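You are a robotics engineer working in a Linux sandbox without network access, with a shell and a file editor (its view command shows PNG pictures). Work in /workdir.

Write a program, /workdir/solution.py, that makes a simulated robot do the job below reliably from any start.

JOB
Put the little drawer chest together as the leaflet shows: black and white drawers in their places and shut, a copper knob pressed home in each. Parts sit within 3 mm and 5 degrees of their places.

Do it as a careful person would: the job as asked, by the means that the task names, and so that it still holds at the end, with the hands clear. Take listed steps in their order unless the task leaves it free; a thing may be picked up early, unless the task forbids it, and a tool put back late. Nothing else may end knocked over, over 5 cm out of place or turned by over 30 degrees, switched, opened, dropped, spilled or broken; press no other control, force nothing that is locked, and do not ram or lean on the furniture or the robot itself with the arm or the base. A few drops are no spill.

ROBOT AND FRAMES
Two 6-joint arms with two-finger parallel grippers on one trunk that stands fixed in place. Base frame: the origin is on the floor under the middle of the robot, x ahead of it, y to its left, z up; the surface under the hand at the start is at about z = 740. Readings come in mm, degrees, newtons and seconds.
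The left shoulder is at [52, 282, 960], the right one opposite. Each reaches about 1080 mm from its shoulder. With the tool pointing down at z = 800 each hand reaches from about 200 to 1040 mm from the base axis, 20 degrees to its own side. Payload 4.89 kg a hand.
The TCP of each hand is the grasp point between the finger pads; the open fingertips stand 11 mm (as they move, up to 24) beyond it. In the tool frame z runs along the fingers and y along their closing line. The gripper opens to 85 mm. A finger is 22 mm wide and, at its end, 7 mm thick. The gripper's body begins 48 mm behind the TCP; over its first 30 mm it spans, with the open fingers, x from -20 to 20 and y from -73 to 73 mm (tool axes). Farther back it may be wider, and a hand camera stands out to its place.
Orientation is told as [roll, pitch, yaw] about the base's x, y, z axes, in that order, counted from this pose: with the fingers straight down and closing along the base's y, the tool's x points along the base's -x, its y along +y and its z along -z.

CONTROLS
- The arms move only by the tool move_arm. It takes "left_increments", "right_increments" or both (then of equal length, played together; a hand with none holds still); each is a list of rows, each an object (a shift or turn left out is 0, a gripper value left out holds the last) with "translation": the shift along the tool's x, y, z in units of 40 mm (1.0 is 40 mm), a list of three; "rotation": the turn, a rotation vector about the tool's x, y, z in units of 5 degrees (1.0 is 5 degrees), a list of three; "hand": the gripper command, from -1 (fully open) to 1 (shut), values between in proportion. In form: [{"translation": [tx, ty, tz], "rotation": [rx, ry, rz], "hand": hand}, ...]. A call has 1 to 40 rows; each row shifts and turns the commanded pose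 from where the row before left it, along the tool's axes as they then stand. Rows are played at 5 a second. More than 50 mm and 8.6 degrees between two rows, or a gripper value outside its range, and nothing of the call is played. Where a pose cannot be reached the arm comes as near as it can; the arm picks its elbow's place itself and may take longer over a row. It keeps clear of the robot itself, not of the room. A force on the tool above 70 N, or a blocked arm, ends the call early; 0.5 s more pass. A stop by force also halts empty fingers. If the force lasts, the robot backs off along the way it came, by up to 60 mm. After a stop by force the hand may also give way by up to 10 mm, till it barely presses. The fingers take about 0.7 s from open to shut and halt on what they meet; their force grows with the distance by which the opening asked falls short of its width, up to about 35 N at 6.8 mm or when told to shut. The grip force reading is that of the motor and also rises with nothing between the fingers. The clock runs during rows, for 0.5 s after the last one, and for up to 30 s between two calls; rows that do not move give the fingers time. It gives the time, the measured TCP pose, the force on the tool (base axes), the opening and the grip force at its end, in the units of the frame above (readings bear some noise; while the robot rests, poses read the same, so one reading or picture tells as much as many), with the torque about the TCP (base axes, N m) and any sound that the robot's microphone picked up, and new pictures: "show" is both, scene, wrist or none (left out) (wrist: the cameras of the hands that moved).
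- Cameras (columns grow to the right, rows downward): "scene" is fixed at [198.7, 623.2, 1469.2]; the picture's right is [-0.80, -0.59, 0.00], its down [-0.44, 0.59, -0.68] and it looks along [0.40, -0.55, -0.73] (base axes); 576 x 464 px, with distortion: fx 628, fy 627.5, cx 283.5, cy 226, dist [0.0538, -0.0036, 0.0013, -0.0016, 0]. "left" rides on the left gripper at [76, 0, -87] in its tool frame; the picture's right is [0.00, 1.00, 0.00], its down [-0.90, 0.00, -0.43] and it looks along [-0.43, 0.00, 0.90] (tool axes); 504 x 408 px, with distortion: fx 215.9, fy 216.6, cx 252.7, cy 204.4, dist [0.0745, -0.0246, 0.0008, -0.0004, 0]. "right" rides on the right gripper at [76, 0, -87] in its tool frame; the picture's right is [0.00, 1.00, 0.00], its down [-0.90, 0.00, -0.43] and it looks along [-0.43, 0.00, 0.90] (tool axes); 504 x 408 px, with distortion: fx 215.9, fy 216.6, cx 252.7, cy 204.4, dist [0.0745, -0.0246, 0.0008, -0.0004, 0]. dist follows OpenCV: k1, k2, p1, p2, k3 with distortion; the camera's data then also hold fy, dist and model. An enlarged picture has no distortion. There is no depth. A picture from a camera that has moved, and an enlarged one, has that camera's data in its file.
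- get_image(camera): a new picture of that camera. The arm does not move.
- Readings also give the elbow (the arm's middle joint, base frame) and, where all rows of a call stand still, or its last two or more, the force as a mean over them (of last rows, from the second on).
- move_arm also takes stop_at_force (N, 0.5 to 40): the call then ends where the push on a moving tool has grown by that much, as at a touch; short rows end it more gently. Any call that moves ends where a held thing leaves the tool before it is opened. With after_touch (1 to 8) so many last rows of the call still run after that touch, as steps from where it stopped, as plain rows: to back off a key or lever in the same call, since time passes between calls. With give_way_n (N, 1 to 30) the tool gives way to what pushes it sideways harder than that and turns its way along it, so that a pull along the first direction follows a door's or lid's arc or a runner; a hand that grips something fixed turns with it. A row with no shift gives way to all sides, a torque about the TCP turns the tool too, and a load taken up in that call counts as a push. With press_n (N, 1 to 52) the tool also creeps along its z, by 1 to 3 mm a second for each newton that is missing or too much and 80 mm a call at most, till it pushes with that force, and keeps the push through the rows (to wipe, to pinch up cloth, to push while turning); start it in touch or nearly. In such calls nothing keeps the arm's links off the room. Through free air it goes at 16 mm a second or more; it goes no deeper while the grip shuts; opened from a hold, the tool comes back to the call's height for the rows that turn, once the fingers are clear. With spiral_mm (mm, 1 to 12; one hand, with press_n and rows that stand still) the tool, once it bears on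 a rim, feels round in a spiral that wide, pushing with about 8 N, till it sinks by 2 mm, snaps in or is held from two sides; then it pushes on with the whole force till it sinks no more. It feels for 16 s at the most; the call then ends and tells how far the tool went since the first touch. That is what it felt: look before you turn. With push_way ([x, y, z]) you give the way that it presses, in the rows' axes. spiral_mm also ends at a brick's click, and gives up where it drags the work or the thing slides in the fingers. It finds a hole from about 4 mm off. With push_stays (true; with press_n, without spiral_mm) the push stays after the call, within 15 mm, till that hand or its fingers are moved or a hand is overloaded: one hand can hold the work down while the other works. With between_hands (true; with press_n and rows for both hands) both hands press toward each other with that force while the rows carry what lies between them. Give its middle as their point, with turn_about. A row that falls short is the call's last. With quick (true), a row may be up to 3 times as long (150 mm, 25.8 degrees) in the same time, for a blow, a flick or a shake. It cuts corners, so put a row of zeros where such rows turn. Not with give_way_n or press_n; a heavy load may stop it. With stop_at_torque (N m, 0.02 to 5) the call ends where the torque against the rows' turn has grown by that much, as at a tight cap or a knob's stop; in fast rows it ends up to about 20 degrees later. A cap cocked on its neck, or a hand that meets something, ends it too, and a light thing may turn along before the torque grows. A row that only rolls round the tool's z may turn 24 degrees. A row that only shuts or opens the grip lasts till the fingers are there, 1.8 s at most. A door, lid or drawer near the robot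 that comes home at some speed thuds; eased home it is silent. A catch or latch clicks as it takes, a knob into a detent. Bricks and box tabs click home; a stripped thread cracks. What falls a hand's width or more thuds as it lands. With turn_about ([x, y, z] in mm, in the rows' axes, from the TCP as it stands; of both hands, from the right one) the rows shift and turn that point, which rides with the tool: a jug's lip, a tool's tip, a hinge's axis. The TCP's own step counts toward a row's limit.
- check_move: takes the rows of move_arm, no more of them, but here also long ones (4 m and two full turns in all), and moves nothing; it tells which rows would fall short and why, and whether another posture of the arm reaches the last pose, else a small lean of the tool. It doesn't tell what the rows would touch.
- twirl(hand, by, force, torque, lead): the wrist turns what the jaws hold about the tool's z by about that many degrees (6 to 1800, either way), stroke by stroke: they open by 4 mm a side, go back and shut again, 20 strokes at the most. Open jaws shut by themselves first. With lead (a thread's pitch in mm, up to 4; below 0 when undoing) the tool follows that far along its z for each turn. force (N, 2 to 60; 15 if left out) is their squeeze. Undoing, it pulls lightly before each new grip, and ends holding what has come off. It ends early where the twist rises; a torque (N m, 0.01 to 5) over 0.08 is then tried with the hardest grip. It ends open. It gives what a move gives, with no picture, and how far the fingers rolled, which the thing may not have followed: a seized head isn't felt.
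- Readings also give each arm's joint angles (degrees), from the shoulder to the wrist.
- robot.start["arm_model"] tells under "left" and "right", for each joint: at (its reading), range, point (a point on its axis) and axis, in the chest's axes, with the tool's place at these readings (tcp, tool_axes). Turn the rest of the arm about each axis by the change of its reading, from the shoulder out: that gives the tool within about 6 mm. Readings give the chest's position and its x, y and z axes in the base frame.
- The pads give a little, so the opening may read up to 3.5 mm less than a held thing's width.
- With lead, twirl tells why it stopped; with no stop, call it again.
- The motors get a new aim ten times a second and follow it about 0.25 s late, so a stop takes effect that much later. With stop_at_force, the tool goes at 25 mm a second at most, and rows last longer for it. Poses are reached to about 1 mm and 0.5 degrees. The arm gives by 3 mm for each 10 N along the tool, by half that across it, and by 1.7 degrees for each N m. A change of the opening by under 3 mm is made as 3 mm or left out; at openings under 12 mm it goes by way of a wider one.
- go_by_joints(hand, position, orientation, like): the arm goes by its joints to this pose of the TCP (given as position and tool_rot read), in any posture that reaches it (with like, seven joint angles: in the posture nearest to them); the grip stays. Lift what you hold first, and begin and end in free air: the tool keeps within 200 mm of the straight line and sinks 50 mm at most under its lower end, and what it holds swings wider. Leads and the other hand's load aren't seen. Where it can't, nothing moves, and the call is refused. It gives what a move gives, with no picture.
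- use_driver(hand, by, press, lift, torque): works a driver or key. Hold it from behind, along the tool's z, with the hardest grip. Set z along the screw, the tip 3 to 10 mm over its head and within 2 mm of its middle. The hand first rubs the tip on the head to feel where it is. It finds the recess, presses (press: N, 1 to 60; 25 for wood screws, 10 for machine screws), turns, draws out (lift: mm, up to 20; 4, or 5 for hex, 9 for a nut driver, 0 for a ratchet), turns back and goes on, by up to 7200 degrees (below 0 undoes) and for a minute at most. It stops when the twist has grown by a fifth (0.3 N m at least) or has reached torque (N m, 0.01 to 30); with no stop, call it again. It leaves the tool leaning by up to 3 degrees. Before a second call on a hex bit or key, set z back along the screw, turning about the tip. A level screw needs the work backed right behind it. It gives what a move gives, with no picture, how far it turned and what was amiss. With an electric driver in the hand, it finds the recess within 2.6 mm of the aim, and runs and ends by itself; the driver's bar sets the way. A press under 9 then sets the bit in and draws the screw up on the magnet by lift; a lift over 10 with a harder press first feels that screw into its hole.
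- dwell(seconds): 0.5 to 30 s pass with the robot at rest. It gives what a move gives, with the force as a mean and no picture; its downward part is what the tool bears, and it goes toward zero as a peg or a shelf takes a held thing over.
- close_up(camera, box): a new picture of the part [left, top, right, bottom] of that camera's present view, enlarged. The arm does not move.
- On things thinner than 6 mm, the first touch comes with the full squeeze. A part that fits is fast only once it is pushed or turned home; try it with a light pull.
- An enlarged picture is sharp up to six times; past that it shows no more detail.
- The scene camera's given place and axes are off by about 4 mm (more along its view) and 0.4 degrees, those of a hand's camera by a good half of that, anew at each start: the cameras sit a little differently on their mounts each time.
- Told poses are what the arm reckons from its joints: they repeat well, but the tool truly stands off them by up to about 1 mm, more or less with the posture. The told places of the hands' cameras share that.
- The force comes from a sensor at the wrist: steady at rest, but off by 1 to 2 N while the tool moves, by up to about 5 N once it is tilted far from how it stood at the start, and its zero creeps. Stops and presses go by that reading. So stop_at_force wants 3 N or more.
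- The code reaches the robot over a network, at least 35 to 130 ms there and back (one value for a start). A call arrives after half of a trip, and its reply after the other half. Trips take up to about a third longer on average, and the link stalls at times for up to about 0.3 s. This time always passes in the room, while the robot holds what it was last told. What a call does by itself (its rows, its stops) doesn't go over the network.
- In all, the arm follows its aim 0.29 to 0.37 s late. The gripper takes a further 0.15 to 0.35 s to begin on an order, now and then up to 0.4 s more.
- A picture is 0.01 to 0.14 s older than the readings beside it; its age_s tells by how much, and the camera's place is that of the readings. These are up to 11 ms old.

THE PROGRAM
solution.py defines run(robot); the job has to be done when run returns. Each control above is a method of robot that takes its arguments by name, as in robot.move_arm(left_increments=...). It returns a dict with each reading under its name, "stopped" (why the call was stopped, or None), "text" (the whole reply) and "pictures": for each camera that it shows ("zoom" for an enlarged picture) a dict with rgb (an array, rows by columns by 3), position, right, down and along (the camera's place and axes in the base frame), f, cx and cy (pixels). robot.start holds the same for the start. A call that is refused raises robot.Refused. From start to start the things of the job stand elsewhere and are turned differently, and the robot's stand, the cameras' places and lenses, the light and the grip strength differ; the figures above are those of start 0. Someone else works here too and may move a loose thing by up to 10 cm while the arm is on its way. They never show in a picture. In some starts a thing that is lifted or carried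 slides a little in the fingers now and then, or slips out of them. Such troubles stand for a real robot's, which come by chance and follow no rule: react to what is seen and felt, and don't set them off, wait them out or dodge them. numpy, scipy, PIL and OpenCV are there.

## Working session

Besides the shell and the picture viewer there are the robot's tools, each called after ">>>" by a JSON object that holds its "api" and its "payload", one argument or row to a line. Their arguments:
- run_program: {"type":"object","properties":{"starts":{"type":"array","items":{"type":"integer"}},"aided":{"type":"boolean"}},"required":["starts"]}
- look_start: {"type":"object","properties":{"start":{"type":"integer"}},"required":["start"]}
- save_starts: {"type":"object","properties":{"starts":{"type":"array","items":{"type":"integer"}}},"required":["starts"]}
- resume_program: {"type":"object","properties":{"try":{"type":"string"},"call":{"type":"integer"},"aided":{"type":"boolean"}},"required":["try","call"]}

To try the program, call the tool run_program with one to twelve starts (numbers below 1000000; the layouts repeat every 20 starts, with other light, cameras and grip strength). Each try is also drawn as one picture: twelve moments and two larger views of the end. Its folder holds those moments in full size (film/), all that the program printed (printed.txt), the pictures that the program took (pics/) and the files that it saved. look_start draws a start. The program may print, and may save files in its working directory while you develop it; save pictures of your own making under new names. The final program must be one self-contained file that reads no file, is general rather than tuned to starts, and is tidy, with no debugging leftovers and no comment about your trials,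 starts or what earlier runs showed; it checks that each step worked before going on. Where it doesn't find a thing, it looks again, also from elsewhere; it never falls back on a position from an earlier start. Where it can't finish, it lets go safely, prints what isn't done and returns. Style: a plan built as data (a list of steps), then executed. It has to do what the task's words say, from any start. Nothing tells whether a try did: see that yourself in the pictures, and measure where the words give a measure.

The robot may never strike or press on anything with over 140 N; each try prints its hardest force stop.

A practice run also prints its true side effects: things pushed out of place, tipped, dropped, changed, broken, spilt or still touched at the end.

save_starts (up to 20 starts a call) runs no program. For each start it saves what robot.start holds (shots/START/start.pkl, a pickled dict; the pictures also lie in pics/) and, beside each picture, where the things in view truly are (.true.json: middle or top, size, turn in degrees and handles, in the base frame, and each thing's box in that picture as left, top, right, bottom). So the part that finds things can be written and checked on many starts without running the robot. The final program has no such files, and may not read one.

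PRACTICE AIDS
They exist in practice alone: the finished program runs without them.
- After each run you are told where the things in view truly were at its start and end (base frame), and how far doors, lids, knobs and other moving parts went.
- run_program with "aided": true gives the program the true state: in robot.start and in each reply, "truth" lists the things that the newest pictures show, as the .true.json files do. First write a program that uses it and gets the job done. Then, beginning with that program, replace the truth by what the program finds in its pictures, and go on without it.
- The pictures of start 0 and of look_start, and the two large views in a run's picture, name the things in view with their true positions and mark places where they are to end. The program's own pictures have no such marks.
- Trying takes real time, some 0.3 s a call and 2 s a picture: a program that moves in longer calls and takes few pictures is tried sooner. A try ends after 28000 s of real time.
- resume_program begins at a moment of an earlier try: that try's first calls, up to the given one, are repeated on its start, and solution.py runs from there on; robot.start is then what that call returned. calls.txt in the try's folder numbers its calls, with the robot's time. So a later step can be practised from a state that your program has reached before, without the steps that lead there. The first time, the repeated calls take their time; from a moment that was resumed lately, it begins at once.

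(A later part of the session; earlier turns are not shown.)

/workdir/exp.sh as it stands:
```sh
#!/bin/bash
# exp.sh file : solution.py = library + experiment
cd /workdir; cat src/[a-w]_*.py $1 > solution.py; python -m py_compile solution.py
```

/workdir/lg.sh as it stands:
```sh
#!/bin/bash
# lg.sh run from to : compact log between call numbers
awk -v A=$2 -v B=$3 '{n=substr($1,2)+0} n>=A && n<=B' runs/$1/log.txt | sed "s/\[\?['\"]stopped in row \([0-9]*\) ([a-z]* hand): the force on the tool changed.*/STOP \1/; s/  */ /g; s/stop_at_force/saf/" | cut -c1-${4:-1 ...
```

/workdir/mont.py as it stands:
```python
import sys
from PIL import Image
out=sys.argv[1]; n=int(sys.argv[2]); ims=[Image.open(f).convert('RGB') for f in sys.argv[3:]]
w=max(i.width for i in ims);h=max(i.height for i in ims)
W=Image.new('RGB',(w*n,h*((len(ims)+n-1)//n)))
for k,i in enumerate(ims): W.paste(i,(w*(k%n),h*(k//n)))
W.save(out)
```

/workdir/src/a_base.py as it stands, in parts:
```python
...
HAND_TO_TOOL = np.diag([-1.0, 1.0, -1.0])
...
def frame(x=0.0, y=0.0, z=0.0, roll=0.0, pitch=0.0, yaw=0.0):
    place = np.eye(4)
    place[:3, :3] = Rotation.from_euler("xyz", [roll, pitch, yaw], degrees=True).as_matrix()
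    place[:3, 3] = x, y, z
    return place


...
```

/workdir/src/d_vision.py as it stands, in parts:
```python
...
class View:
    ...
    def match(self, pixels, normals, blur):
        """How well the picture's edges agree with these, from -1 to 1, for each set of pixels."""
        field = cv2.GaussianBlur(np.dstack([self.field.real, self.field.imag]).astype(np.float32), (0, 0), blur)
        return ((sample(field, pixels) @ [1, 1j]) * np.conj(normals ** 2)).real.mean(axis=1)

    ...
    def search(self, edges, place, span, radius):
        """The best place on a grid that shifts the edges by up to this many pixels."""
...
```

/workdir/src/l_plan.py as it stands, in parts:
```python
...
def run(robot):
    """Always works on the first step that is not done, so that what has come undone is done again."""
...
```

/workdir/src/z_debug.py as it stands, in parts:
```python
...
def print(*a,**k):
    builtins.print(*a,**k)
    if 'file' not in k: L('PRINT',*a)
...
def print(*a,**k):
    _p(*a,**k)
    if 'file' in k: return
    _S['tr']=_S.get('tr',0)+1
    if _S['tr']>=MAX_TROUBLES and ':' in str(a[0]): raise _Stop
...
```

>>> {"api": "run_program", "payload": {
  "starts": [5,6,7,8,9,10],
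  "aided": true
}}

```text
start 5: the program ran to its end; ended at 1678 s after 921 calls; force stops 0; side effects: none; picture: runs/026_start5/film.png
truly, at the start (base frame, mm): chest frame middle [608.0, 144.0, 798.0], turned -6.0 degrees; black mini drawer middle [628.0, 473.0, 762.0], turned -53.0 degrees; white mini drawer middle [605.0, 346.0, 762.0], turned -111.0 degrees; white mini drawer middle [618.0, 18.0, 762.0], turned -98.0 degrees; black mini drawer middle [648.0, -113.0, 762.0], turned -115.0 degrees; copper knob middle [720.0, 236.0, 750.0], turned -158.0 degrees; copper knob middle [741.0, 97.0, 750.0], turned 100.0 degrees; copper knob middle [836.0, -203.0, 750.0], turned 128.0 degrees; copper knob middle [535.0, -2.0, 750.0], turned -120.0 degrees; knob block middle [740.0, -50.0, 748.0], turned -90.0 degrees; steel ball middle [752.0, -351.0, 762.0], turned 90.0 degrees; ball cage middle [610.0, -410.0, 752.0], turned -80.0 degrees
truly, at the end (base frame, mm): chest frame middle [643.0, 130.0, 798.0], turned -90.0 degrees; black mini drawer middle [638.0, 161.0, 782.0], turned -90.0 degrees; white mini drawer middle [637.0, 99.0, 782.0], turned -90.0 degrees; white mini drawer middle [636.0, 161.0, 828.0], turned -90.0 degrees; black mini drawer middle [636.0, 100.0, 828.0], turned -90.0 degrees; copper knob middle [720.0, 236.0, 750.0], turned -158.0 degrees; copper knob middle [579.0, 161.0, 779.0], turned -146.0 degrees; copper knob middle [535.0, -2.0, 750.0], turned -120.0 degrees; turntable base middle [620.0, -660.0, 778.0], turned -90.0 degrees
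put in the bottom left drawer: the drawer is not where it was expected
put in the top left drawer: the fingers do not come level with the drawer
put in the top left drawer: the fingers do not come level with the drawer
Not done: shut the bottom left drawer; press the bottom left knob home; put in the bottom right knob; press the bottom right knob home; put in the top left knob; press the top left knob home; put in the top right knob; press the top right knob home; check the whole chest

start 6: the program ran to its end; ended at 1845 s after 950 calls; force stops 0; side effects: none; picture: runs/026_start6/film.png
truly, at the start (base frame, mm): chest frame middle [459.0, -32.0, 798.0], turned 88.0 degrees; black mini drawer middle [521.0, 291.0, 762.0], turned -102.0 degrees; white mini drawer middle [625.0, 10.0, 762.0], turned -57.0 degrees; white mini drawer middle [451.0, -168.0, 762.0], turned -72.0 degrees; black mini drawer middle [511.0, -273.0, 762.0], turned -90.0 degrees; copper knob middle [549.0, -380.0, 750.0], turned 130.0 degrees; copper knob middle [745.0, -338.0, 750.0], turned 30.0 degrees; copper knob middle [738.0, -243.0, 750.0], turned 99.0 degrees; copper knob middle [756.0, -155.0, 750.0], turned 145.0 degrees; steel ball middle [702.0, -551.0, 762.0], turned 90.0 degrees; knob block middle [690.0, -250.0, 748.0], turned -90.0 degrees; steel ball middle [748.0, -551.0, 762.0], turned 90.0 degrees; steel ball middle [702.0, -597.0, 762.0], turned 90.0 degrees; steel ball middle [748.0, -597.0, 762.0], turned 90.0 degrees; ball cage middle [560.0, -610.0, 752.0], turned -80.0 degrees; steel ball middle [702.0, -643.0, 762.0], turned 90.0 degrees
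truly, at the end (base frame, mm): chest frame middle [561.0, 90.0, 798.0], turned -90.0 degrees; black mini drawer middle [557.0, 121.0, 782.0], turned -90.0 degrees; white mini drawer middle [557.0, 120.0, 828.0], turned -90.0 degrees; white mini drawer middle [556.0, 58.0, 782.0], turned -91.0 degrees; black mini drawer middle [556.0, 59.0, 828.0], turned -90.0 degrees; copper knob middle [503.0, 121.0, 781.0], turned 127.0 degrees; copper knob middle [503.0, 60.0, 827.0], turned 103.0 degrees; copper knob middle [504.0, 121.0, 827.0], turned 110.0 degrees; copper knob middle [503.0, 59.0, 781.0], turned -91.0 degrees; ball cage middle [560.0, -610.0, 752.0], turned -80.0 degrees
put in the top left knob: the fingers met something above the knob
The chest is put together.

start 7: the program ran to its end; ended at 790 s after 395 calls; force stops 0; side effects: none; picture: runs/026_start7/film.png
truly, at the start (base frame, mm): chest frame middle [776.0, 164.0, 798.0], turned 138.0 degrees; black mini drawer middle [587.0, 472.0, 762.0], turned -49.0 degrees; white mini drawer middle [777.0, 319.0, 762.0], turned -60.0 degrees; white mini drawer middle [660.0, 7.0, 762.0], turned -87.0 degrees; black mini drawer middle [699.0, -89.0, 762.0], turned -89.0 degrees; copper knob middle [662.0, 115.0, 750.0], turned -1.0 degrees; copper knob middle [604.0, -172.0, 750.0], turned 149.0 degrees; copper knob middle [840.0, -90.0, 750.0], turned 75.0 degrees; copper knob middle [485.0, 63.0, 750.0], turned 65.0 degrees; ball cage middle [660.0, -410.0, 752.0], turned -80.0 degrees; knob block middle [790.0, -50.0, 748.0], turned -90.0 degrees; steel ball middle [802.0, -351.0, 762.0], turned 90.0 degrees; steel ball middle [802.0, -397.0, 762.0], turned 90.0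 degrees
truly, at the end (base frame, mm): chest frame middle [776.0, 164.0, 798.0], turned 138.0 degrees; black mini drawer middle [587.0, 472.0, 762.0], turned -49.0 degrees; white mini drawer middle [777.0, 319.0, 762.0], turned -60.0 degrees; white mini drawer middle [660.0, 7.0, 762.0], turned -87.0 degrees; black mini drawer middle [699.0, -89.0, 762.0], turned -89.0 degrees; copper knob middle [662.0, 115.0, 750.0], turned -1.0 degrees; copper knob middle [604.0, -172.0, 750.0], turned 149.0 degrees; copper knob middle [840.0, -90.0, 750.0], turned 75.0 degrees; copper knob middle [485.0, 63.0, 750.0], turned 65.0 degrees
find the parts: not found: knob
find the parts: not found: knob
find the parts: not found: knob
find the parts: not found: knob
find the parts: not found: knob
find the parts: not found: knob
DEBUG STOP

start 8: the program ran to its end; ended at 1314 s after 703 calls; force stops 0; side effects: none; picture: runs/026_start8/film.png
truly, at the start (base frame, mm): chest frame middle [530.0, 92.0, 798.0], turned 121.0 degrees; black mini drawer middle [717.0, 373.0, 762.0], turned -67.0 degrees; white mini drawer middle [601.0, 250.0, 762.0], turned -102.0 degrees; white mini drawer middle [675.0, -2.0, 762.0], turned -90.0 degrees; black mini drawer middle [610.0, -103.0, 762.0], turned -131.0 degrees; copper knob middle [784.0, 202.0, 750.0], turned -157.0 degrees; copper knob middle [657.0, 108.0, 750.0], turned 13.0 degrees; copper knob middle [778.0, 14.0, 750.0], turned -153.0 degrees; copper knob middle [624.0, -264.0, 750.0], turned 139.0 degrees; knob block middle [740.0, -150.0, 748.0], turned -90.0 degrees; steel ball middle [752.0, -451.0, 762.0], turned 90.0 degrees; ball cage middle [610.0, -510.0, 752.0], turned -80.0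 degrees
truly, at the end (base frame, mm): chest frame middle [570.0, 88.0, 798.0], turned -93.0 degrees; black mini drawer middle [563.0, 58.0, 828.0], turned -93.0 degrees; white mini drawer middle [563.0, 57.0, 782.0], turned -93.0 degrees; white mini drawer middle [565.0, 119.0, 828.0], turned -93.0 degrees; black mini drawer middle [567.0, 119.0, 782.0], turned -93.0 degrees; copper knob middle [784.0, 202.0, 750.0], turned -157.0 degrees; copper knob middle [657.0, 106.0, 750.0], turned -77.0 degrees; copper knob middle [778.0, 14.0, 750.0], turned -153.0 degrees; copper knob middle [508.0, 122.0, 779.0], turned -142.0 degrees; ball cage middle [610.0, -510.0, 752.0], turned -80.0 degrees
put in the bottom right drawer: the drawer slipped out of the left hand
Not done: shut the bottom left drawer; press the bottom left knob home; put in the bottom right knob; press the bottom right knob home; put in the top left knob; press the top left knob home; put in the top right knob; press the top right knob home; check the whole chest

start 9: the program ran to its end; ended at 1403 s after 749 calls; force stops 0; side effects: none; picture: runs/026_start9/film.png
truly, at the start (base frame, mm): chest frame middle [688.0, 121.0, 798.0], turned 91.0 degrees; black mini drawer middle [472.0, 312.0, 762.0], turned -74.0 degrees; white mini drawer middle [462.0, 158.0, 762.0], turned -72.0 degrees; white mini drawer middle [592.0, -152.0, 762.0], turned -89.0 degrees; black mini drawer middle [466.0, -164.0, 762.0], turned -84.0 degrees; copper knob middle [552.0, 29.0, 750.0], turned -58.0 degrees; copper knob middle [751.0, -62.0, 750.0], turned -38.0 degrees; copper knob middle [639.0, -22.0, 750.0], turned -174.0 degrees; copper knob middle [466.0, -52.0, 750.0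], turned 107.0 degrees; knob block middle [690.0, -200.0, 748.0], turned -90.0 degrees; drawer chest leaflet middle [889.0, 33.0, 873.0], turned -92.0 degrees; steel ball middle [702.0, -501.0, 762.0], turned 90.0 degrees
truly, at the end (base frame, mm): chest frame middle [666.0, 151.0, 798.0], turned -93.0 degrees; black mini drawer middle [663.0, 182.0, 782.0], turned -92.0 degrees; white mini drawer middle [660.0, 120.0, 782.0], turned -93.0 degrees; white mini drawer middle [663.0, 182.0, 828.0], turned -92.0 degrees; black mini drawer middle [660.0, 120.0, 828.0], turned -93.0 degrees; copper knob middle [609.0, 184.0, 781.0], turned 96.0 degrees; copper knob middle [608.0, 123.0, 827.0], turned -167.0 degrees; copper knob middle [607.0, 122.0, 781.0], turned 110.0 degrees; copper knob middle [610.0, 184.0, 827.0], turned 105.0 degrees; ball cage middle [560.0, -560.0, 752.0], turned -80.0 degrees; turntable base middle [570.0, -810.0, 778.0], turned -90.0 degrees
put in the top right drawer: the drawer slipped out of the right hand
put in the bottom left knob: the knob slipped out of the right hand
put in the bottom left knob: the knob slipped out of the right hand
The chest is put together.

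start 10: the program ran to its end; ended at 908 s after 483 calls; force stops 0; side effects: none; picture: runs/026_start10/film.png
truly, at the start (base frame, mm): chest frame middle [684.0, 148.0, 798.0], turned -179.0 degrees; black mini drawer middle [610.0, 327.0, 762.0], turned -102.0 degrees; white mini drawer middle [490.0, 194.0, 762.0], turned -85.0 degrees; white mini drawer middle [482.0, -33.0, 762.0], turned -105.0 degrees; black mini drawer middle [577.0, -221.0, 762.0], turned -74.0 degrees; copper knob middle [342.0, -44.0, 750.0], turned 122.0 degrees; copper knob middle [664.0, -52.0, 750.0], turned -106.0 degrees; copper knob middle [731.0, 55.0, 750.0], turned -34.0 degrees; copper knob middle [754.0, -135.0, 750.0], turned -70.0 degrees; knob block middle [690.0, -200.0, 748.0], turned -90.0 degrees
truly, at the end (base frame, mm): chest frame middle [662.0, 153.0, 798.0], turned -92.0 degrees; black mini drawer middle [658.0, 185.0, 782.0], turned -92.0 degrees; white mini drawer middle [656.0, 123.0, 782.0], turned -91.0 degrees; white mini drawer middle [658.0, 185.0, 828.0], turned -91.0 degrees; black mini drawer middle [657.0, 123.0, 828.0], turned -92.0 degrees; copper knob middle [605.0, 187.0, 781.0], turned -111.0 degrees; copper knob middle [604.0, 124.0, 827.0], turned 90.0 degrees; copper knob middle [605.0, 186.0, 827.0], turned -98.0 degrees; copper knob middle [604.0, 124.0, 781.0], turned 98.0 degrees; ball cage middle [560.0, -560.0, 752.0], turned -80.0 degrees; turntable base middle [570.0, -810.0, 778.0], turned -90.0 degrees
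stand the chest facing the robot: the left arm was stopped: stopped in row 4 (left hand): the held thing left the tool; the commanded pose is now the measured one
The chest is put together.
```

```bash
cd /workdir; grep -h "END" runs/026*/log.txt | tr '\n' ' '; for s in 5 8; do echo == $s; grep "_knob\|shut_drawer\|state\|PRINT\|guide_chest\|relocate" runs/026_start$s/log.txt | sed 's/  */ /g' | cut -c1-100 | sed -n '/insert_knob/,$p' | head -14; done; n=$(grep -m1 "press_knob" runs/026_start8/log.txt | tr -dc '0-9 ' | cut -d' ' -f1); ./lg.sh 026_start8 $((n-22)) $((n+45))
```

```text
[483] END real 1091 [921] END real 1967 [950] END real 2265 [395] END real 988 [703] END real 1602 [749] END real 1631 == 5
[354] insert_knob bottom left t 660.1
[400] state [(0.4, 4.0, 0), (-0.6, None, 0), (1.8, None, 0), (0.1, None, 0)]
[400] press_knob bottom left t 748.7
[431] state [(0.6, 4.0, 0), (-0.6, None, 0), (1.8, None, 0), (0.1, None, 0)]
[431] press_knob bottom left t 811.3
[464] state [(1.0, 4.0, 0), (-0.6, None, 0), (1.8, None, 0), (0.1, None, 0)]
[464] press_knob bottom left t 875.9
[496] state [(0.8, 4.0, 0), (-0.6, None, 0), (1.8, None, 0), (0.1, None, 0)]
[496] press_knob bottom left t 940.2
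[530] state [(1.0, 4.0, 0), (-0.6, None, 0), (1.8, None, 0), (0.1, None, 0)]
[530] press_knob bottom left t 1005.6
[563] state [(1.5, 4.0, 0), (-0.6, None, 0), (1.8, None, 0), (0.1, None, 0)]
[563] press_knob bottom left t 1070.6
[593] state [(2.9, 4.0, 0), (-0.6, None, 0), (1.8, None, 0), (0.1, None, 0)]
== 8
[288] insert_knob bottom left t 575.5
[334] state [(1.7, 4.0, 0), (-0.3, None, 0), (0.8, None, 0), (1.1, None, 0)]
[334] press_knob bottom left t 673.0
[365] state [(1.7, 4.0, 0), (-0.3, None, 0), (0.8, None, 0), (1.1, None, 0)]
[365] press_knob bottom left t 734.4
[396] state [(2.0, 4.0, 0), (-0.3, None, 0), (0.8, None, 0), (1.1, None, 0)]
[396] press_knob bottom left t 796.1
[430] state [(2.0, 4.0, 0), (-0.3, None, 0), (0.8, None, 0), (1.1, None, 0)]
[430] press_knob bottom left t 862.0
[461] state [(2.3, 4.0, 0), (-0.3, None, 0), (0.8, None, 0), (1.1, None, 0)]
[461] shut_drawer bottom left t 923.8
[473] state [(1.9, 4.0, 0), (-0.3, None, 0), (0.8, None, 0), (1.1, None, 0)]
[473] press_knob bottom left t 938.2
[504] state [(2.7, 4.0, 0), (-0.3, None, 0), (0.8, None, 0), (1.1, None, 0)]
[316] fit knob HELD 0.75 [454.6 123.6 780.6 0. -0. -0.7] d [ 0. -0. -0. 0. 0.] err [ 0.6 0.6 -0.4]
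[321] mv r {'saf': 5} [454.8 124. 798.3] [ 0. -20.3 -0.6] F [-0.6 -0.6 -0.2] gap 20.0 STOP 8
[322] mv r {'press_n': 14} [461.3 124.1 798.4] [ -0.1 -19.8 -0.4] F [-12.7 -1.1 1.6] gap 20.0 []
[323] mv r {'press_n': 24} [466.1 124.4 798.1] [ -0.1 -19.2 -0.3] F [-22.6 -1.1 2.9] gap 20.0 []
[333] fit chest 0.85 [535.1 92.4 739.8 0. 0. -0.5] d [ 1. -0.1 -0.2 0. 0.2] err [-0.9 0.4 -0.2]
[334] fit knob 0.78 [472.7 123.9 779.6 -0. -5.6 -0.1] d err [-0.3 0.9 -0.4]
[334] state [(1.7, 4.0, 0), (-0.3, None, 0), (0.8, None, 0), (1.1, None, 0)]
[334] press_knob bottom left t 673.0
[337] fit chest 0.84 [535. 92.7 740. 0. -0. -0.5] d [-0.1 0.3 -0. -0. -0. ] err [-1. 0.7 -0. ]
[338] fit knob 0.77 [472.7 124.2 779.7 -0. -5.7 -0.2] d err [-0.3 1.2 -0.3]
[340] place_backstop bottom left t 680.3
[344] fit chest 0.90 [536.1 91.4 739.9 -0. -0. -0.3] d [ 1.1 -1.3 -0.1 -0. 0.2] err [ 0.1 -0.6 -0.1]
[345] mv l {'saf': 7} [613. 123.1 794.3] [-0.2 15. -0.4] F [-0.9 -1.1 0.7] gap 40.0 []
[351] mv r {'saf': 5} [440.2 124.7 793.2] [ 0.1 -27.9 -0.6] F [-0.3 -0.9 0.2] gap 0.0 STOP 6
[352] mv r {'press_n': 28} [450.4 125.2 792. ] [ -0.6 -26.6 0.1] F [-25.5 -0.4 0. ] gap 0.0 []
[353] mv r {'press_n': 36} [454.4 125.5 790.6] [ -0.6 -26.2 0.2] F [-34.3 -0.9 -0.1] gap 0.0 []
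[354] mv r {'press_n': 44} [458.7 125.6 789.4] [ -0.7 -25.7 0.4] F [-42.4 -0.1 -0.1] gap 0.0 []
[355] mv r {'press_n': 52} [463. 125.9 787.9] [ -0.5 -25.1 0.4] F [-50.4 -0.3 0.2] gap 0.0 []
[364] fit chest 0.84 [538.1 92.2 740. 0. 0. -0.5] d [ 1. -0.4 -0. 0. -0. ] err [ 0.1 1.2 -0. ]
[365] fit knob 0.77 [475.6 123.6 779.7 -0. -5.3 -0.6] d err [-0.4 0.6 -0.3]
[365] state [(1.7, 4.0, 0), (-0.3, None, 0), (0.8, None, 0), (1.1, None, 0)]
[365] press_knob bottom left t 734.4
[368] fit chest 0.84 [537.7 92.2 740.1 0. 0. -0.6] d [-0.4 -0. 0.1 0. -0. ] err [-0.3 1.2 0.1]
[369] fit knob 0.77 [475.3 123.5 780. -0. -5.3 -0.8] d err [-0.7 0.5 -0. ]
[371] place_backstop bottom left t 741.7
[375] fit chest 0.89 [539. 91.3 739.7 -0. -0. -0.3] d [ 1.3 -0.9 -0.3 -0. 0.3] err [ 1. 0.3 -0.3]
[376] mv l {'saf': 7} [615.7 122.1 796. ] [ 0.1 15.2 -0.4] F [-0.5 -1.4 0.1] gap 40.4 []
```

```bash
cd /workdir && ./lg.sh 026_start8 288 316 | grep "fit"; ./lg.sh 026_start5 354 432 | grep "fit\|mv r"; python - <<'EOF'
import glob,subprocess
f=lambda r,a,b:[x for x in sorted(glob.glob(f'runs/{r}/f*_knob.jpg')) if a<=int(x.split('/f')[-1][:4])<=b]
L=f('026_start8',310,366)[:4]; L=[L[0],L[1],L[3]]+f('026_start5',378,432)[:1]+f('026_start5',398,401)+f('026_start5',428,432)
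subprocess.run(['python','mont.py','v/m.png','3',*L])
EOF
```

```text
[288] fit drawer 0.79 [527.2 62.1 807.4 -0.1 0.4 -0.7] d [14.9 1.1 1.4 0.4 -0.1] err [-0.6 1.2 1.4]
[292] fit chest 0.78 [532.1 92.6 740. 0. 0. -0.6] d [-0.9 0.6 0. 0. -0.1] err [-0.9 0.6 0. ]
[293] fit drawer 0.84 [527.5 123.2 759.9 0.1 0.8 -0.4] d err [-0.2 1.1 -0.1]
[297] fit knob 0.88 [ 625.2 -263.1 749.9 0. -0. 139.5] d [-2.4 -0.1 -0.1 -0. 0.6] err [ 1.2 0.9 -0.1]
[300] fit knob 0.88 [ 625.4 -263.1 750.1 0. 0. 139.5] d [-0.1 -0.1 0.1 0. 0.1] err [1.4 0.9 0.1]
[303] fit knob HELD 0.78 [ 625.6 -262.5 761.7 0.1 0.2 139.3] d [ 0.7 0.1 -0.1 0.3 -0.1] err [ 0.6 0.5 -0.3]
[305] fit knob HELD 0.75 [428.2 124.1 779.8 0. -0. -0.7] d [-0.1 0. 0. -0.1 0.1] err [ 0.2 0.1 -0.2]
[309] fit chest 0.88 [533.4 91.5 739.9 -0. -0. -0.5] d [ 1.4 -1.1 -0.1 -0. 0.2] err [ 0.4 -0.5 -0.1]
[316] fit knob HELD 0.75 [454.6 123.6 780.6 0. -0. -0.7] d [ 0. -0. -0. 0. 0.] err [ 0.6 0.6 -0.4]
[354] fit drawer 0.85 [605.1 119.4 805.8 0. 0.9 1.4] d err [-0.5 0.4 -0.2]
[357] fit chest 0.82 [609.3 150. 740.2 0. -0. 1.1] d [ 0.1 -0.4 0.2 -0. -0. ] err [-0.7 -0. 0.2]
[358] fit drawer 0.80 [604.4 180.2 760. 0.1 0.1 1.1] d err [ 0.5 0.1 -0. ]
[362] fit knob 0.83 [ 837.8 -202.9 749.6 0. -0. 128.2] d [ 4.5 -1.5 -0.4 -0. -0.2] err [ 1.8 0.1 -0.4]
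[364] mv r {'saf': 7} [ 847.4 -215.9 768.5] [ 0.4 -20.1 127.7] F [ 0.2 -0.2 1. ] gap 40.3 []
[365] fit knob 0.82 [ 837.7 -202.4 749.8 -0. 0. 128.2] d [ 0.4 -0.2 -0.2 0. 0. ] err [ 1.7 0.6 -0.2]
[367] mv r {'saf': 7} [ 847.1 -214.8 768.5] [ -0.1 -20. 128.3] F [-0.2 0.2 0.1] gap 40.3 []
[368] fit knob 0.83 [ 837.5 -202.4 749.9 0. 0. 128.2] d [ 0.1 0.2 -0.1 0. -0. ] err [ 1.5 0.6 -0.1]
[371] fit knob HELD 0.71 [ 838.5 -201.7 762.1 -0.1 0. 128. ] d [ 0.9 0.1 0. -0.1 -0.3] err [1.5 0.3 0.1]
[374] fit knob HELD 0.67 [504.3 178.1 782.6 0. 0.1 1.2] d [-0.4 0. 0.3 -0.2 0.1] err [0.3 0.1 0.6]
[378] fit chest 0.90 [610. 149.7 739.7 -0. -0. 1.3] d [ 0.7 -0.3 -0.3 -0. 0.2] err [-0. -0.3 -0.3]
[385] fit knob HELD 0.68 [531.6 178.6 780.1 0.1 0.7 1.1] d [ 0.3 -0.2 -0.4 0.7 -0.1] err [ 0.6 -0.4 0.1]
[387] mv r {'saf': 5} [530.4 179.5 799.2] [ -0.2 -20.3 1.5] F [ 0.3 -1.1 0. ] gap 20.0 STOP 7
[388] mv r {'press_n': 14} [536.8 179.9 799.5] [ -0.3 -19.9 1.6] F [-12.9 -1.8 4.8] gap 20.0 []
[389] mv r {'press_n': 24} [542.1 180.5 799. ] [ -0.2 -19.5 1.4] F [-22.4 -2.8 4.5] gap 20.0 []
[399] fit chest 0.82 [612.4 150. 740.1 0. -0. 1.5] d [ 1.1 -0. 0.1 -0. 0.4] err [-0.6 0. 0.1]
[400] fit knob 0.74 [550.2 179.3 780.5 0. -1.9 1.7] d [ 3.6 -0. 0.9 -1.9 0.2] err [0.2 0.3 0.5]
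[403] fit chest 0.82 [612.4 150.1 740.3 0. -0. 1.5] d [-0. 0.1 0.3 -0. 0. ] err [-0.6 0.1 0.3]
[404] fit knob 0.75 [550.5 179.5 780.4 -0. -1.8 1.9] d err [0.5 0.5 0.4]
[410] fit chest 0.92 [613.3 149.4 740. -0. -0. 1.8] d [ 0.9 -0.7 0. -0. 0.3] err [ 0.3 -0.6 0. ]
[417] mv r {'saf': 5} [516.8 178.5 794.7] [ 0. -28. 1.8] F [ 0.4 -0.7 0.4] gap 0.0 STOP 6
[418] mv r {'press_n': 28} [527.7 180.2 793.9] [ -0.1 -26.8 2.3] F [-26.3 -1.4 1.8] gap 0.0 []
[419] mv r {'press_n': 36} [531.6 180.6 792.6] [ -0.3 -26.3 2.4] F [-35.2 -2.6 1.1] gap 0.0 []
[420] mv r {'press_n': 44} [534.8 181.1 791.9] [ -0.3 -25.8 2.5] F [-42.5 -2.8 0.8] gap 0.0 []
[421] mv r {'press_n': 52} [538.2 181.6 790.5] [ -0.3 -25.3 2.6] F [-50. -3.2 0.2] gap 0.0 []
[430] fit chest 0.75 [615.7 149.8 740. 0. -0. 1.8] d [ 1.3 -0.4 0. -0. 0.3] err [-0.3 -0.2 0. ]
[431] fit knob 0.73 [553.2 178.6 780. -0. -4. 1.8] d err [ 0.2 0.6 -0. ]
```

View /workdir/v/m.png

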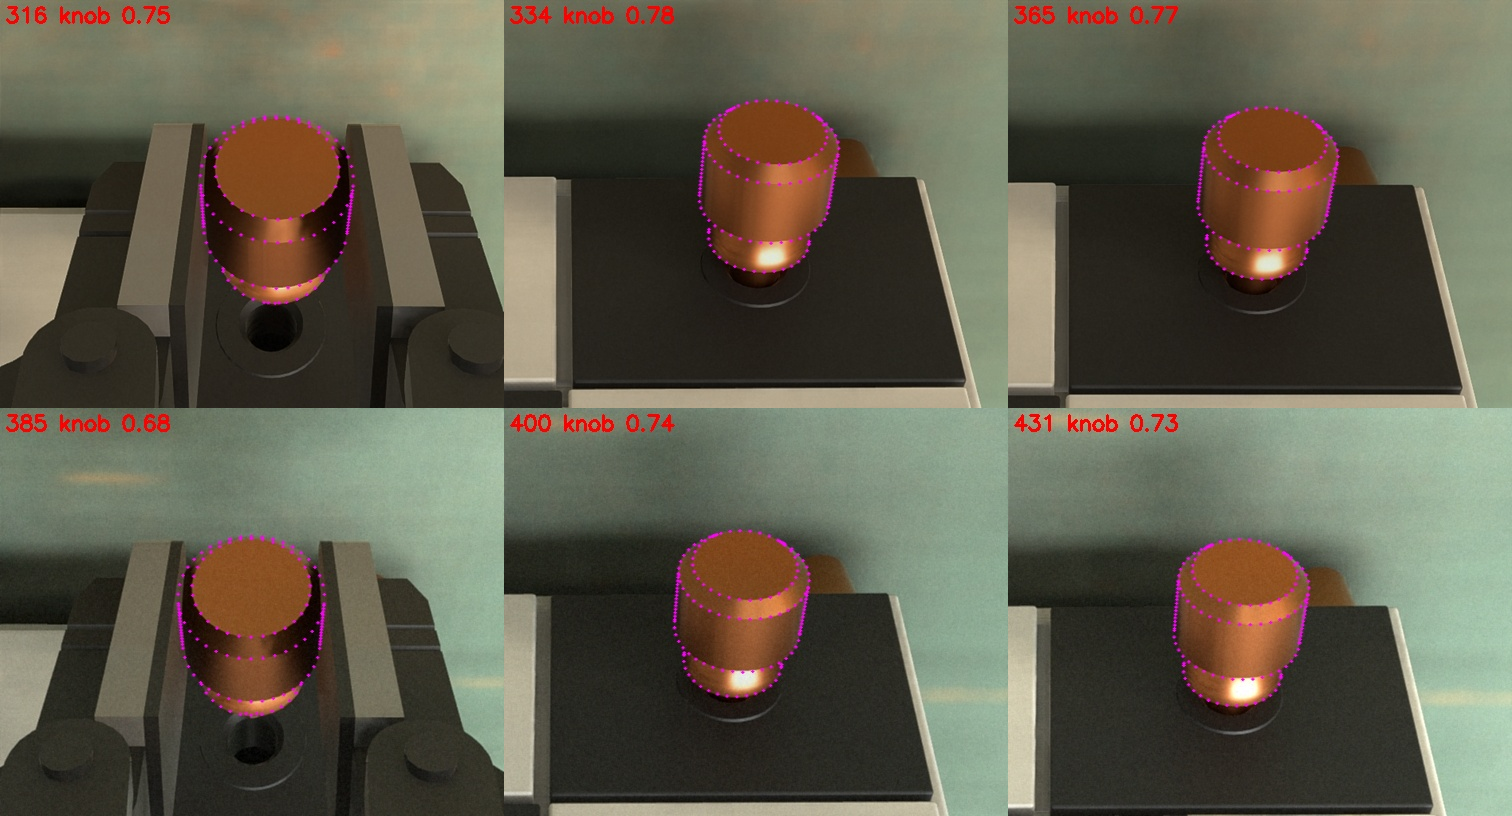

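```bash
cd /workdir && cat > pushes.py <<'EOF'
import re,sys,glob
for f in sorted(sum((glob.glob('runs/'+a+'*/log.txt') for a in sys.argv[1:]),[])):
    out=[];cur=None;seen={}
    for l in open(f):
        m=re.match(r'\[(\d+)\] (insert_knob|press_knob) (\w)\w+ (\w)',l)
        if m: cur=[m[3]+m[4],m[2][0],m[1],[]]; out.append(cur)
        m=re.search(r"mv r \{'(press_n|stop_at_force)': (\d+).*?\} \[(.*?)\] \[(.*?)\] F \[(.*?)\]",l)
        if m and cur and m[2] not in('7','8','4','13'):
            p=[float(x) for x in m[3].split()];F=[float(x) for x in m[5].split()]
            if m[1][0]=='s': cur.append(p)
            else: cur[3].append(f"{-F[0]:.0f}({F[1]:.0f},{F[2]:.0f}|{p[2]-cur[4][2]:.1f})"+('*' if 'snap' in l else ''))
    print(f[5:-8])
    for c in out:
        seen[c[0],c[1]]=seen.get((c[0],c[1]),0)+bool(c[3])
        if c[3] and seen[c[0],c[1]]<=3: print('  ',*c[:3],*c[3])
EOF
python pushes.py 023 026
```

```text
023_start4
   bl i 233 12(1,2|-0.2) 20(0,4|-0.5)*
   br i 279 13(0,2|0.3) 20(-1,3|0.3)*
   tl i 323 12(-1,2|0.3) 22(-1,4|0.3)
   tl p 365 26(0,0|-1.4) 35(0,5|-0.5)*
   tr i 394 12(-2,2|0.3) 22(-1,3|0.4)
   tr p 440 26(-0,1|-1.4) 36(-1,4|0.0)*
023_start5
   bl i 284 12(-2,4|0.2) 22(-2,5|-0.1)
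   bl p 330 25(-4,1|-1.1) 35(-4,1|-2.4) 42(-4,1|-3.3) 50(-5,1|-4.7)
   bl p 363 25(-2,2|-0.7) 35(-4,0|-1.9) 43(-4,1|-3.5) 50(-6,1|-4.8)
   bl p 396 26(-2,2|-0.9) 35(-4,0|-1.8) 43(-4,0|-2.8) 51(-5,0|-4.0)
   br i 520 12(-2,4|0.4) 20(-3,4|0.3)*
026_start10
   bl i 258 13(-0,1|0.1) 23(0,4|-0.2)*
   br i 303 11(-1,2|0.2) 21(1,5|0.2)*
   tl i 367 14(-1,3|-0.6) 21(-1,2|-1.0)*
   tr i 432 12(-2,2|0.2) 21(-1,4|0.3)*
026_start5
   bl i 354 13(-2,5|0.3) 22(-3,4|-0.2)
   bl p 400 26(-1,2|-0.8) 35(-3,1|-2.1) 42(-3,1|-2.8) 50(-3,0|-4.2)
   bl p 431 25(-2,3|-0.8) 34(-3,1|-1.5) 43(-3,0|-2.6) 51(-4,0|-3.8)
   bl p 464 26(-1,2|-0.7) 34(-2,0|-1.9) 43(-3,0|-3.0) 51(-3,-0|-4.3)
026_start6
   bl i 227 12(1,2|0.5) 23(1,2|0.6)
   bl p 275 25(2,2|-0.1) 35(3,0|-1.0) 42(2,0|-2.1) 51(2,0|-3.0)
   bl p 306 25(3,-0|-0.5) 36(2,-0|-1.3) 44(2,0|-2.3) 50(2,0|-3.3)
   bl p 340 26(2,2|-0.5) 34(2,1|-1.5) 41(2,1|-2.3) 50(3,-0|-3.1)
   br i 688 12(1,3|0.1) 22(3,5|0.6)
   br p 732 25(2,-0|-1.3) 34(2,0|-2.2) 42(1,3|-1.2)*
   tl i 806 13(2,4|0.2) 21(1,6|0.2)*
   tr i 851 13(2,2|0.4) 23(2,4|0.2)
   tr p 894 25(2,2|-0.6) 34(2,1|-1.6) 43(1,1|-2.5) 50(1,7|0.1)*
026_start7
026_start8
   bl i 288 13(-1,2|0.1) 23(-1,3|-0.2)
   bl p 334 26(-0,0|-1.2) 34(-1,-0|-2.6) 42(-0,-0|-3.8) 50(-0,0|-5.3)
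   bl p 365 26(-1,0|-1.2) 34(-1,0|-2.7) 42(-0,0|-3.7) 50(0,0|-5.4)
   bl p 396 26(-0,1|-1.4) 34(-0,-0|-2.5) 43(-0,0|-3.5) 50(-1,-0|-4.5)
026_start9
   bl i 463 12(-2,4|0.4) 19(-1,5|0.3)*
   br i 512 14(-2,4|0.3) 22(-1,5|0.4)
   br p 563 26(-0,2|-1.2) 35(-0,1|-2.2) 42(1,1|-3.2) 50(1,2|-4.5)
   br p 594 25(-1,1|-1.3) 35(-0,1|-2.3) 44(-0,1|-3.5) 51(-0,1|-4.7)
   br p 625 24(-0,2|-0.1)*
   tl i 653 13(-1,2|0.6) 22(-1,2|0.7)*
   tr i 696 13(-1,2|0.2) 22(-1,3|0.3)*
```

```bash
cd /workdir && cat > /tmp/head.py <<'EOF'
np.set_printoptions(precision=1,suppress=True,linewidth=200)
def show(tag,r):
    P=frame(*r['right_position'],*r['right_tool_rot'])
    print(tag,'R',np.array(r['right_position']),np.array(r['right_tool_rot']),'F',np.array(r['right_ft_force']),'T',np.round(np.array(r['right_wrist_torque'])*100),'g',r['right_finger_gap'],r['right_finger_force'],'L',np.array(r['left_position']),np.array(r['left_ft_force']),[l[:100] for l in r['text'].split('\n') if l and not l.startswith(('left','right','chest','t:'))])
def truth(robot):
    r=robot.get_image(camera='right')
    print('   ',[(t['name'][:6],t['centre']) for t in r['truth'] if t['name'].startswith(('chest','copper','black')) and t['centre'][2]>770 and t['centre'][2]<810])
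EOF
cat /tmp/head.py - > /tmp/x3.py <<'EOF'
def run(robot):
    r=robot.start; show('start',r); truth(robot)
    P=frame(*r['right_position'],*r['right_tool_rot'])
    way=(HAND_TO_TOOL@P[:3,:3].T@[1,0,0]).tolist()
    for f in (10,20,24,26,28,30,32,34,36,40):
        r=robot.move_arm(right_increments=[{}]*10,press_n=f,push_way=way); show(f,r); truth(robot)
        if 'snap' in r['text']: break
EOF
./exp.sh /tmp/x3.py
```

```text
(no output)
```

>>> {"api": "resume_program", "payload": {
  "try": "026_start8",
  "call": 321,
  "aided": true
}}

```text
start 8: the program ran to its end; ended at 676 s after 21 calls; force stops 0; side effects: dc case is still touched; dc drawer4 is still touched; dc knob4 is still touched; picture: runs/027_start8/film.png
truly, at the start (base frame, mm): chest frame middle [530.0, 92.0, 798.0], turned 121.0 degrees; black mini drawer middle [717.0, 373.0, 762.0], turned -67.0 degrees; white mini drawer middle [601.0, 250.0, 762.0], turned -102.0 degrees; white mini drawer middle [675.0, -2.0, 762.0], turned -90.0 degrees; black mini drawer middle [610.0, -103.0, 762.0], turned -131.0 degrees; copper knob middle [784.0, 202.0, 750.0], turned -157.0 degrees; copper knob middle [657.0, 108.0, 750.0], turned 13.0 degrees; copper knob middle [778.0, 14.0, 750.0], turned -153.0 degrees; copper knob middle [624.0, -264.0, 750.0], turned 139.0 degrees; knob block middle [740.0, -150.0, 748.0], turned -90.0 degrees; steel ball middle [752.0, -451.0, 762.0], turned 90.0 degrees; ball cage middle [610.0, -510.0, 752.0], turned -80.0 degrees
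truly, at the end (base frame, mm): chest frame middle [550.0, 93.0, 800.0], turned -91.0 degrees; black mini drawer middle [543.0, 63.0, 830.0], turned -91.0 degrees; white mini drawer middle [545.0, 62.0, 784.0], turned -91.0 degrees; white mini drawer middle [544.0, 124.0, 830.0], turned -90.0 degrees; black mini drawer middle [546.0, 124.0, 784.0], turned -91.0 degrees; copper knob middle [784.0, 202.0, 750.0], turned -157.0 degrees; copper knob middle [657.0, 108.0, 750.0], turned 13.0 degrees; copper knob middle [778.0, 14.0, 750.0], turned -153.0 degrees; copper knob middle [489.0, 125.0, 779.0], turned 146.0 degrees; knob block middle [740.0, -150.0, 748.0], turned -90.0 degrees; drawer chest leaflet middle [939.0, 90.0, 873.0], turned -90.0 degrees
82.0]), ('copper', [470.0, 124.0, 780.0])]
10 R [458.8 123.6 798.4] [ -0.1 -19.8  -0.5] F [-8.4 -1.1 -0.7] T [ 9.  9. -1.] g 20.0 39.0 L [603.2 122.8 795.6] [ 5.8 -0.8  0. ] []
    [('chest ', [538.0, 92.0, 798.0]), ('black ', [534.0, 123.0, 782.0]), ('copper', [474.0, 123.0, 780.0])]
20 R [464.  124.4 798.3] [ -0.2 -19.5  -0.4] F [-17.8  -2.5   2.7] T [ 3. 16. -5.] g 20.0 38.4 L [606.5 123.  796.4] [14.7  0.1 -2. ] []
    [('chest ', [541.0, 92.0, 798.0]), ('black ', [537.0, 123.0, 782.0]), ('copper', [479.0, 124.0, 780.0])]
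24 R [466.6 124.9 798.1] [ -0.2 -19.1  -0.3] F [-22.6  -2.    1.1] T [ 2. 27. -5.] g 20.0 38.5 L [608.2 123.2 796.7] [19.1 -0.2 -2.9] []
    [('chest ', [543.0, 93.0, 798.0]), ('black ', [539.0, 124.0, 783.0]), ('copper', [482.0, 125.0, 779.0])]
26 R [468.2 124.5 797.9] [ -0.3 -19.   -0.4] F [-24.2  -0.9   0.8] T [ 7. 36.  2.] g 20.0 38.7 L [609.  123.5 797.2] [21.8  0.  -2.2] []
    [('chest ', [544.0, 93.0, 799.0]), ('black ', [540.0, 124.0, 783.0]), ('copper', [483.0, 124.0, 779.0])]
28 R [469.8 124.9 797.9] [ -0.3 -18.8  -0.5] F [-27.2  -1.9   0.7] T [ 6. 41. -4.] g 20.0 38.7 L [609.8 123.4 797.7] [23.8  0.2 -2.3] []
    [('chest ', [545.0, 93.0, 799.0]), ('black ', [541.0, 124.0, 783.0]), ('copper', [484.0, 125.0, 779.0])]
30 R [474.2 125.  797.4] [ -0.3 -18.8  -0.5] F [-26.6  -2.3   0.8] T [ 4. 40. -5.] g 20.0 38.8 L [610.1 123.4 798.1] [24.   0.2 -1.3] []
    [('chest ', [545.0, 93.0, 799.0]), ('black ', [541.0, 124.0, 783.0]), ('copper', [484.0, 125.0, 779.0])]
32 R [478.5 124.6 797.1] [ -0.4 -18.6  -0.4] F [-30.8  -0.8   0. ] T [ 9. 54. -1.] g 19.6 38.7 L [611.3 123.3 798.2] [28.5 -0.3 -2.1] []
    [('chest ', [547.0, 92.0, 799.0]), ('black ', [543.0, 124.0, 783.0]), ('copper', [486.0, 124.0, 779.0])]
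34 R [479.6 124.5 796.8] [ -0.4 -18.4  -0.3] F [-33.   -0.7   0.2] T [ 4. 56. -3.] g 19.6 39.0 L [612.5 123.7 798.9] [31.3 -0.2 -1.1] []
    [('chest ', [548.0, 93.0, 799.0]), ('black ', [544.0, 124.0, 783.0]), ('copper', [487.0, 124.0, 779.0])]
36 R [480.6 125.  796.9] [ -0.4 -18.3  -0.4] F [-36.3  -2.1   0.6] T [ 3. 57. -7.] g 19.6 39.2 L [613.3 123.7 799. ] [33.7 -0.3 -1.5] []
    [('chest ', [548.0, 93.0, 799.0]), ('black ', [545.0, 124.0, 784.0]), ('copper', [488.0, 125.0, 779.0])]
40 R [481.7 125.2 796.6] [ -0.5 -18.1  -0.4] F [-39.7  -1.9   1.1] T [ 2. 63. -8.] g 19.6 38.6 L [614.4 123.7 799.4] [36.5 -0.3 -1.1] []
    [('chest ', [550.0, 93.0, 800.0]), ('black ', [546.0, 124.0, 784.0]), ('copper', [489.0, 125.0, 779.0])]
```

```bash
cd /workdir && wc -l src/*.py && cat mk.sh exp.sh && ls runs | tail -20
```

```text
   60 src/a_base.py
   65 src/b_arm.py
  157 src/c_shapes.py
  126 src/d_vision.py
   83 src/e_spot.py
   78 src/f_scene.py
  238 src/g_arms.py
  146 src/h_job.py
  131 src/i_carry.py
  116 src/j_chest.py
  223 src/k_fit.py
   79 src/l_plan.py
   40 src/x_collect.py
   69 src/z_debug.py
 1611 total
#!/bin/bash
# mk.sh [final]
cd /workdir; if [ "$1" = final ]; then cat src/[a-w]_*.py > solution.py; else cat src/[a-w]_*.py src/z_debug.py > solution.py; fi
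python -m py_compile solution.py && wc -l solution.py
#!/bin/bash
# exp.sh file : solution.py = library + experiment
cd /workdir; cat src/[a-w]_*.py $1 > solution.py; python -m py_compile solution.py
019_start1
019_start2
019_start3
019_start4
020_start1
020_start4
021_start1
021_start4
022_start4
023_start4
023_start5
024_start4
025_start4
026_start10
026_start5
026_start6
026_start7
026_start8
026_start9
027_start8
```

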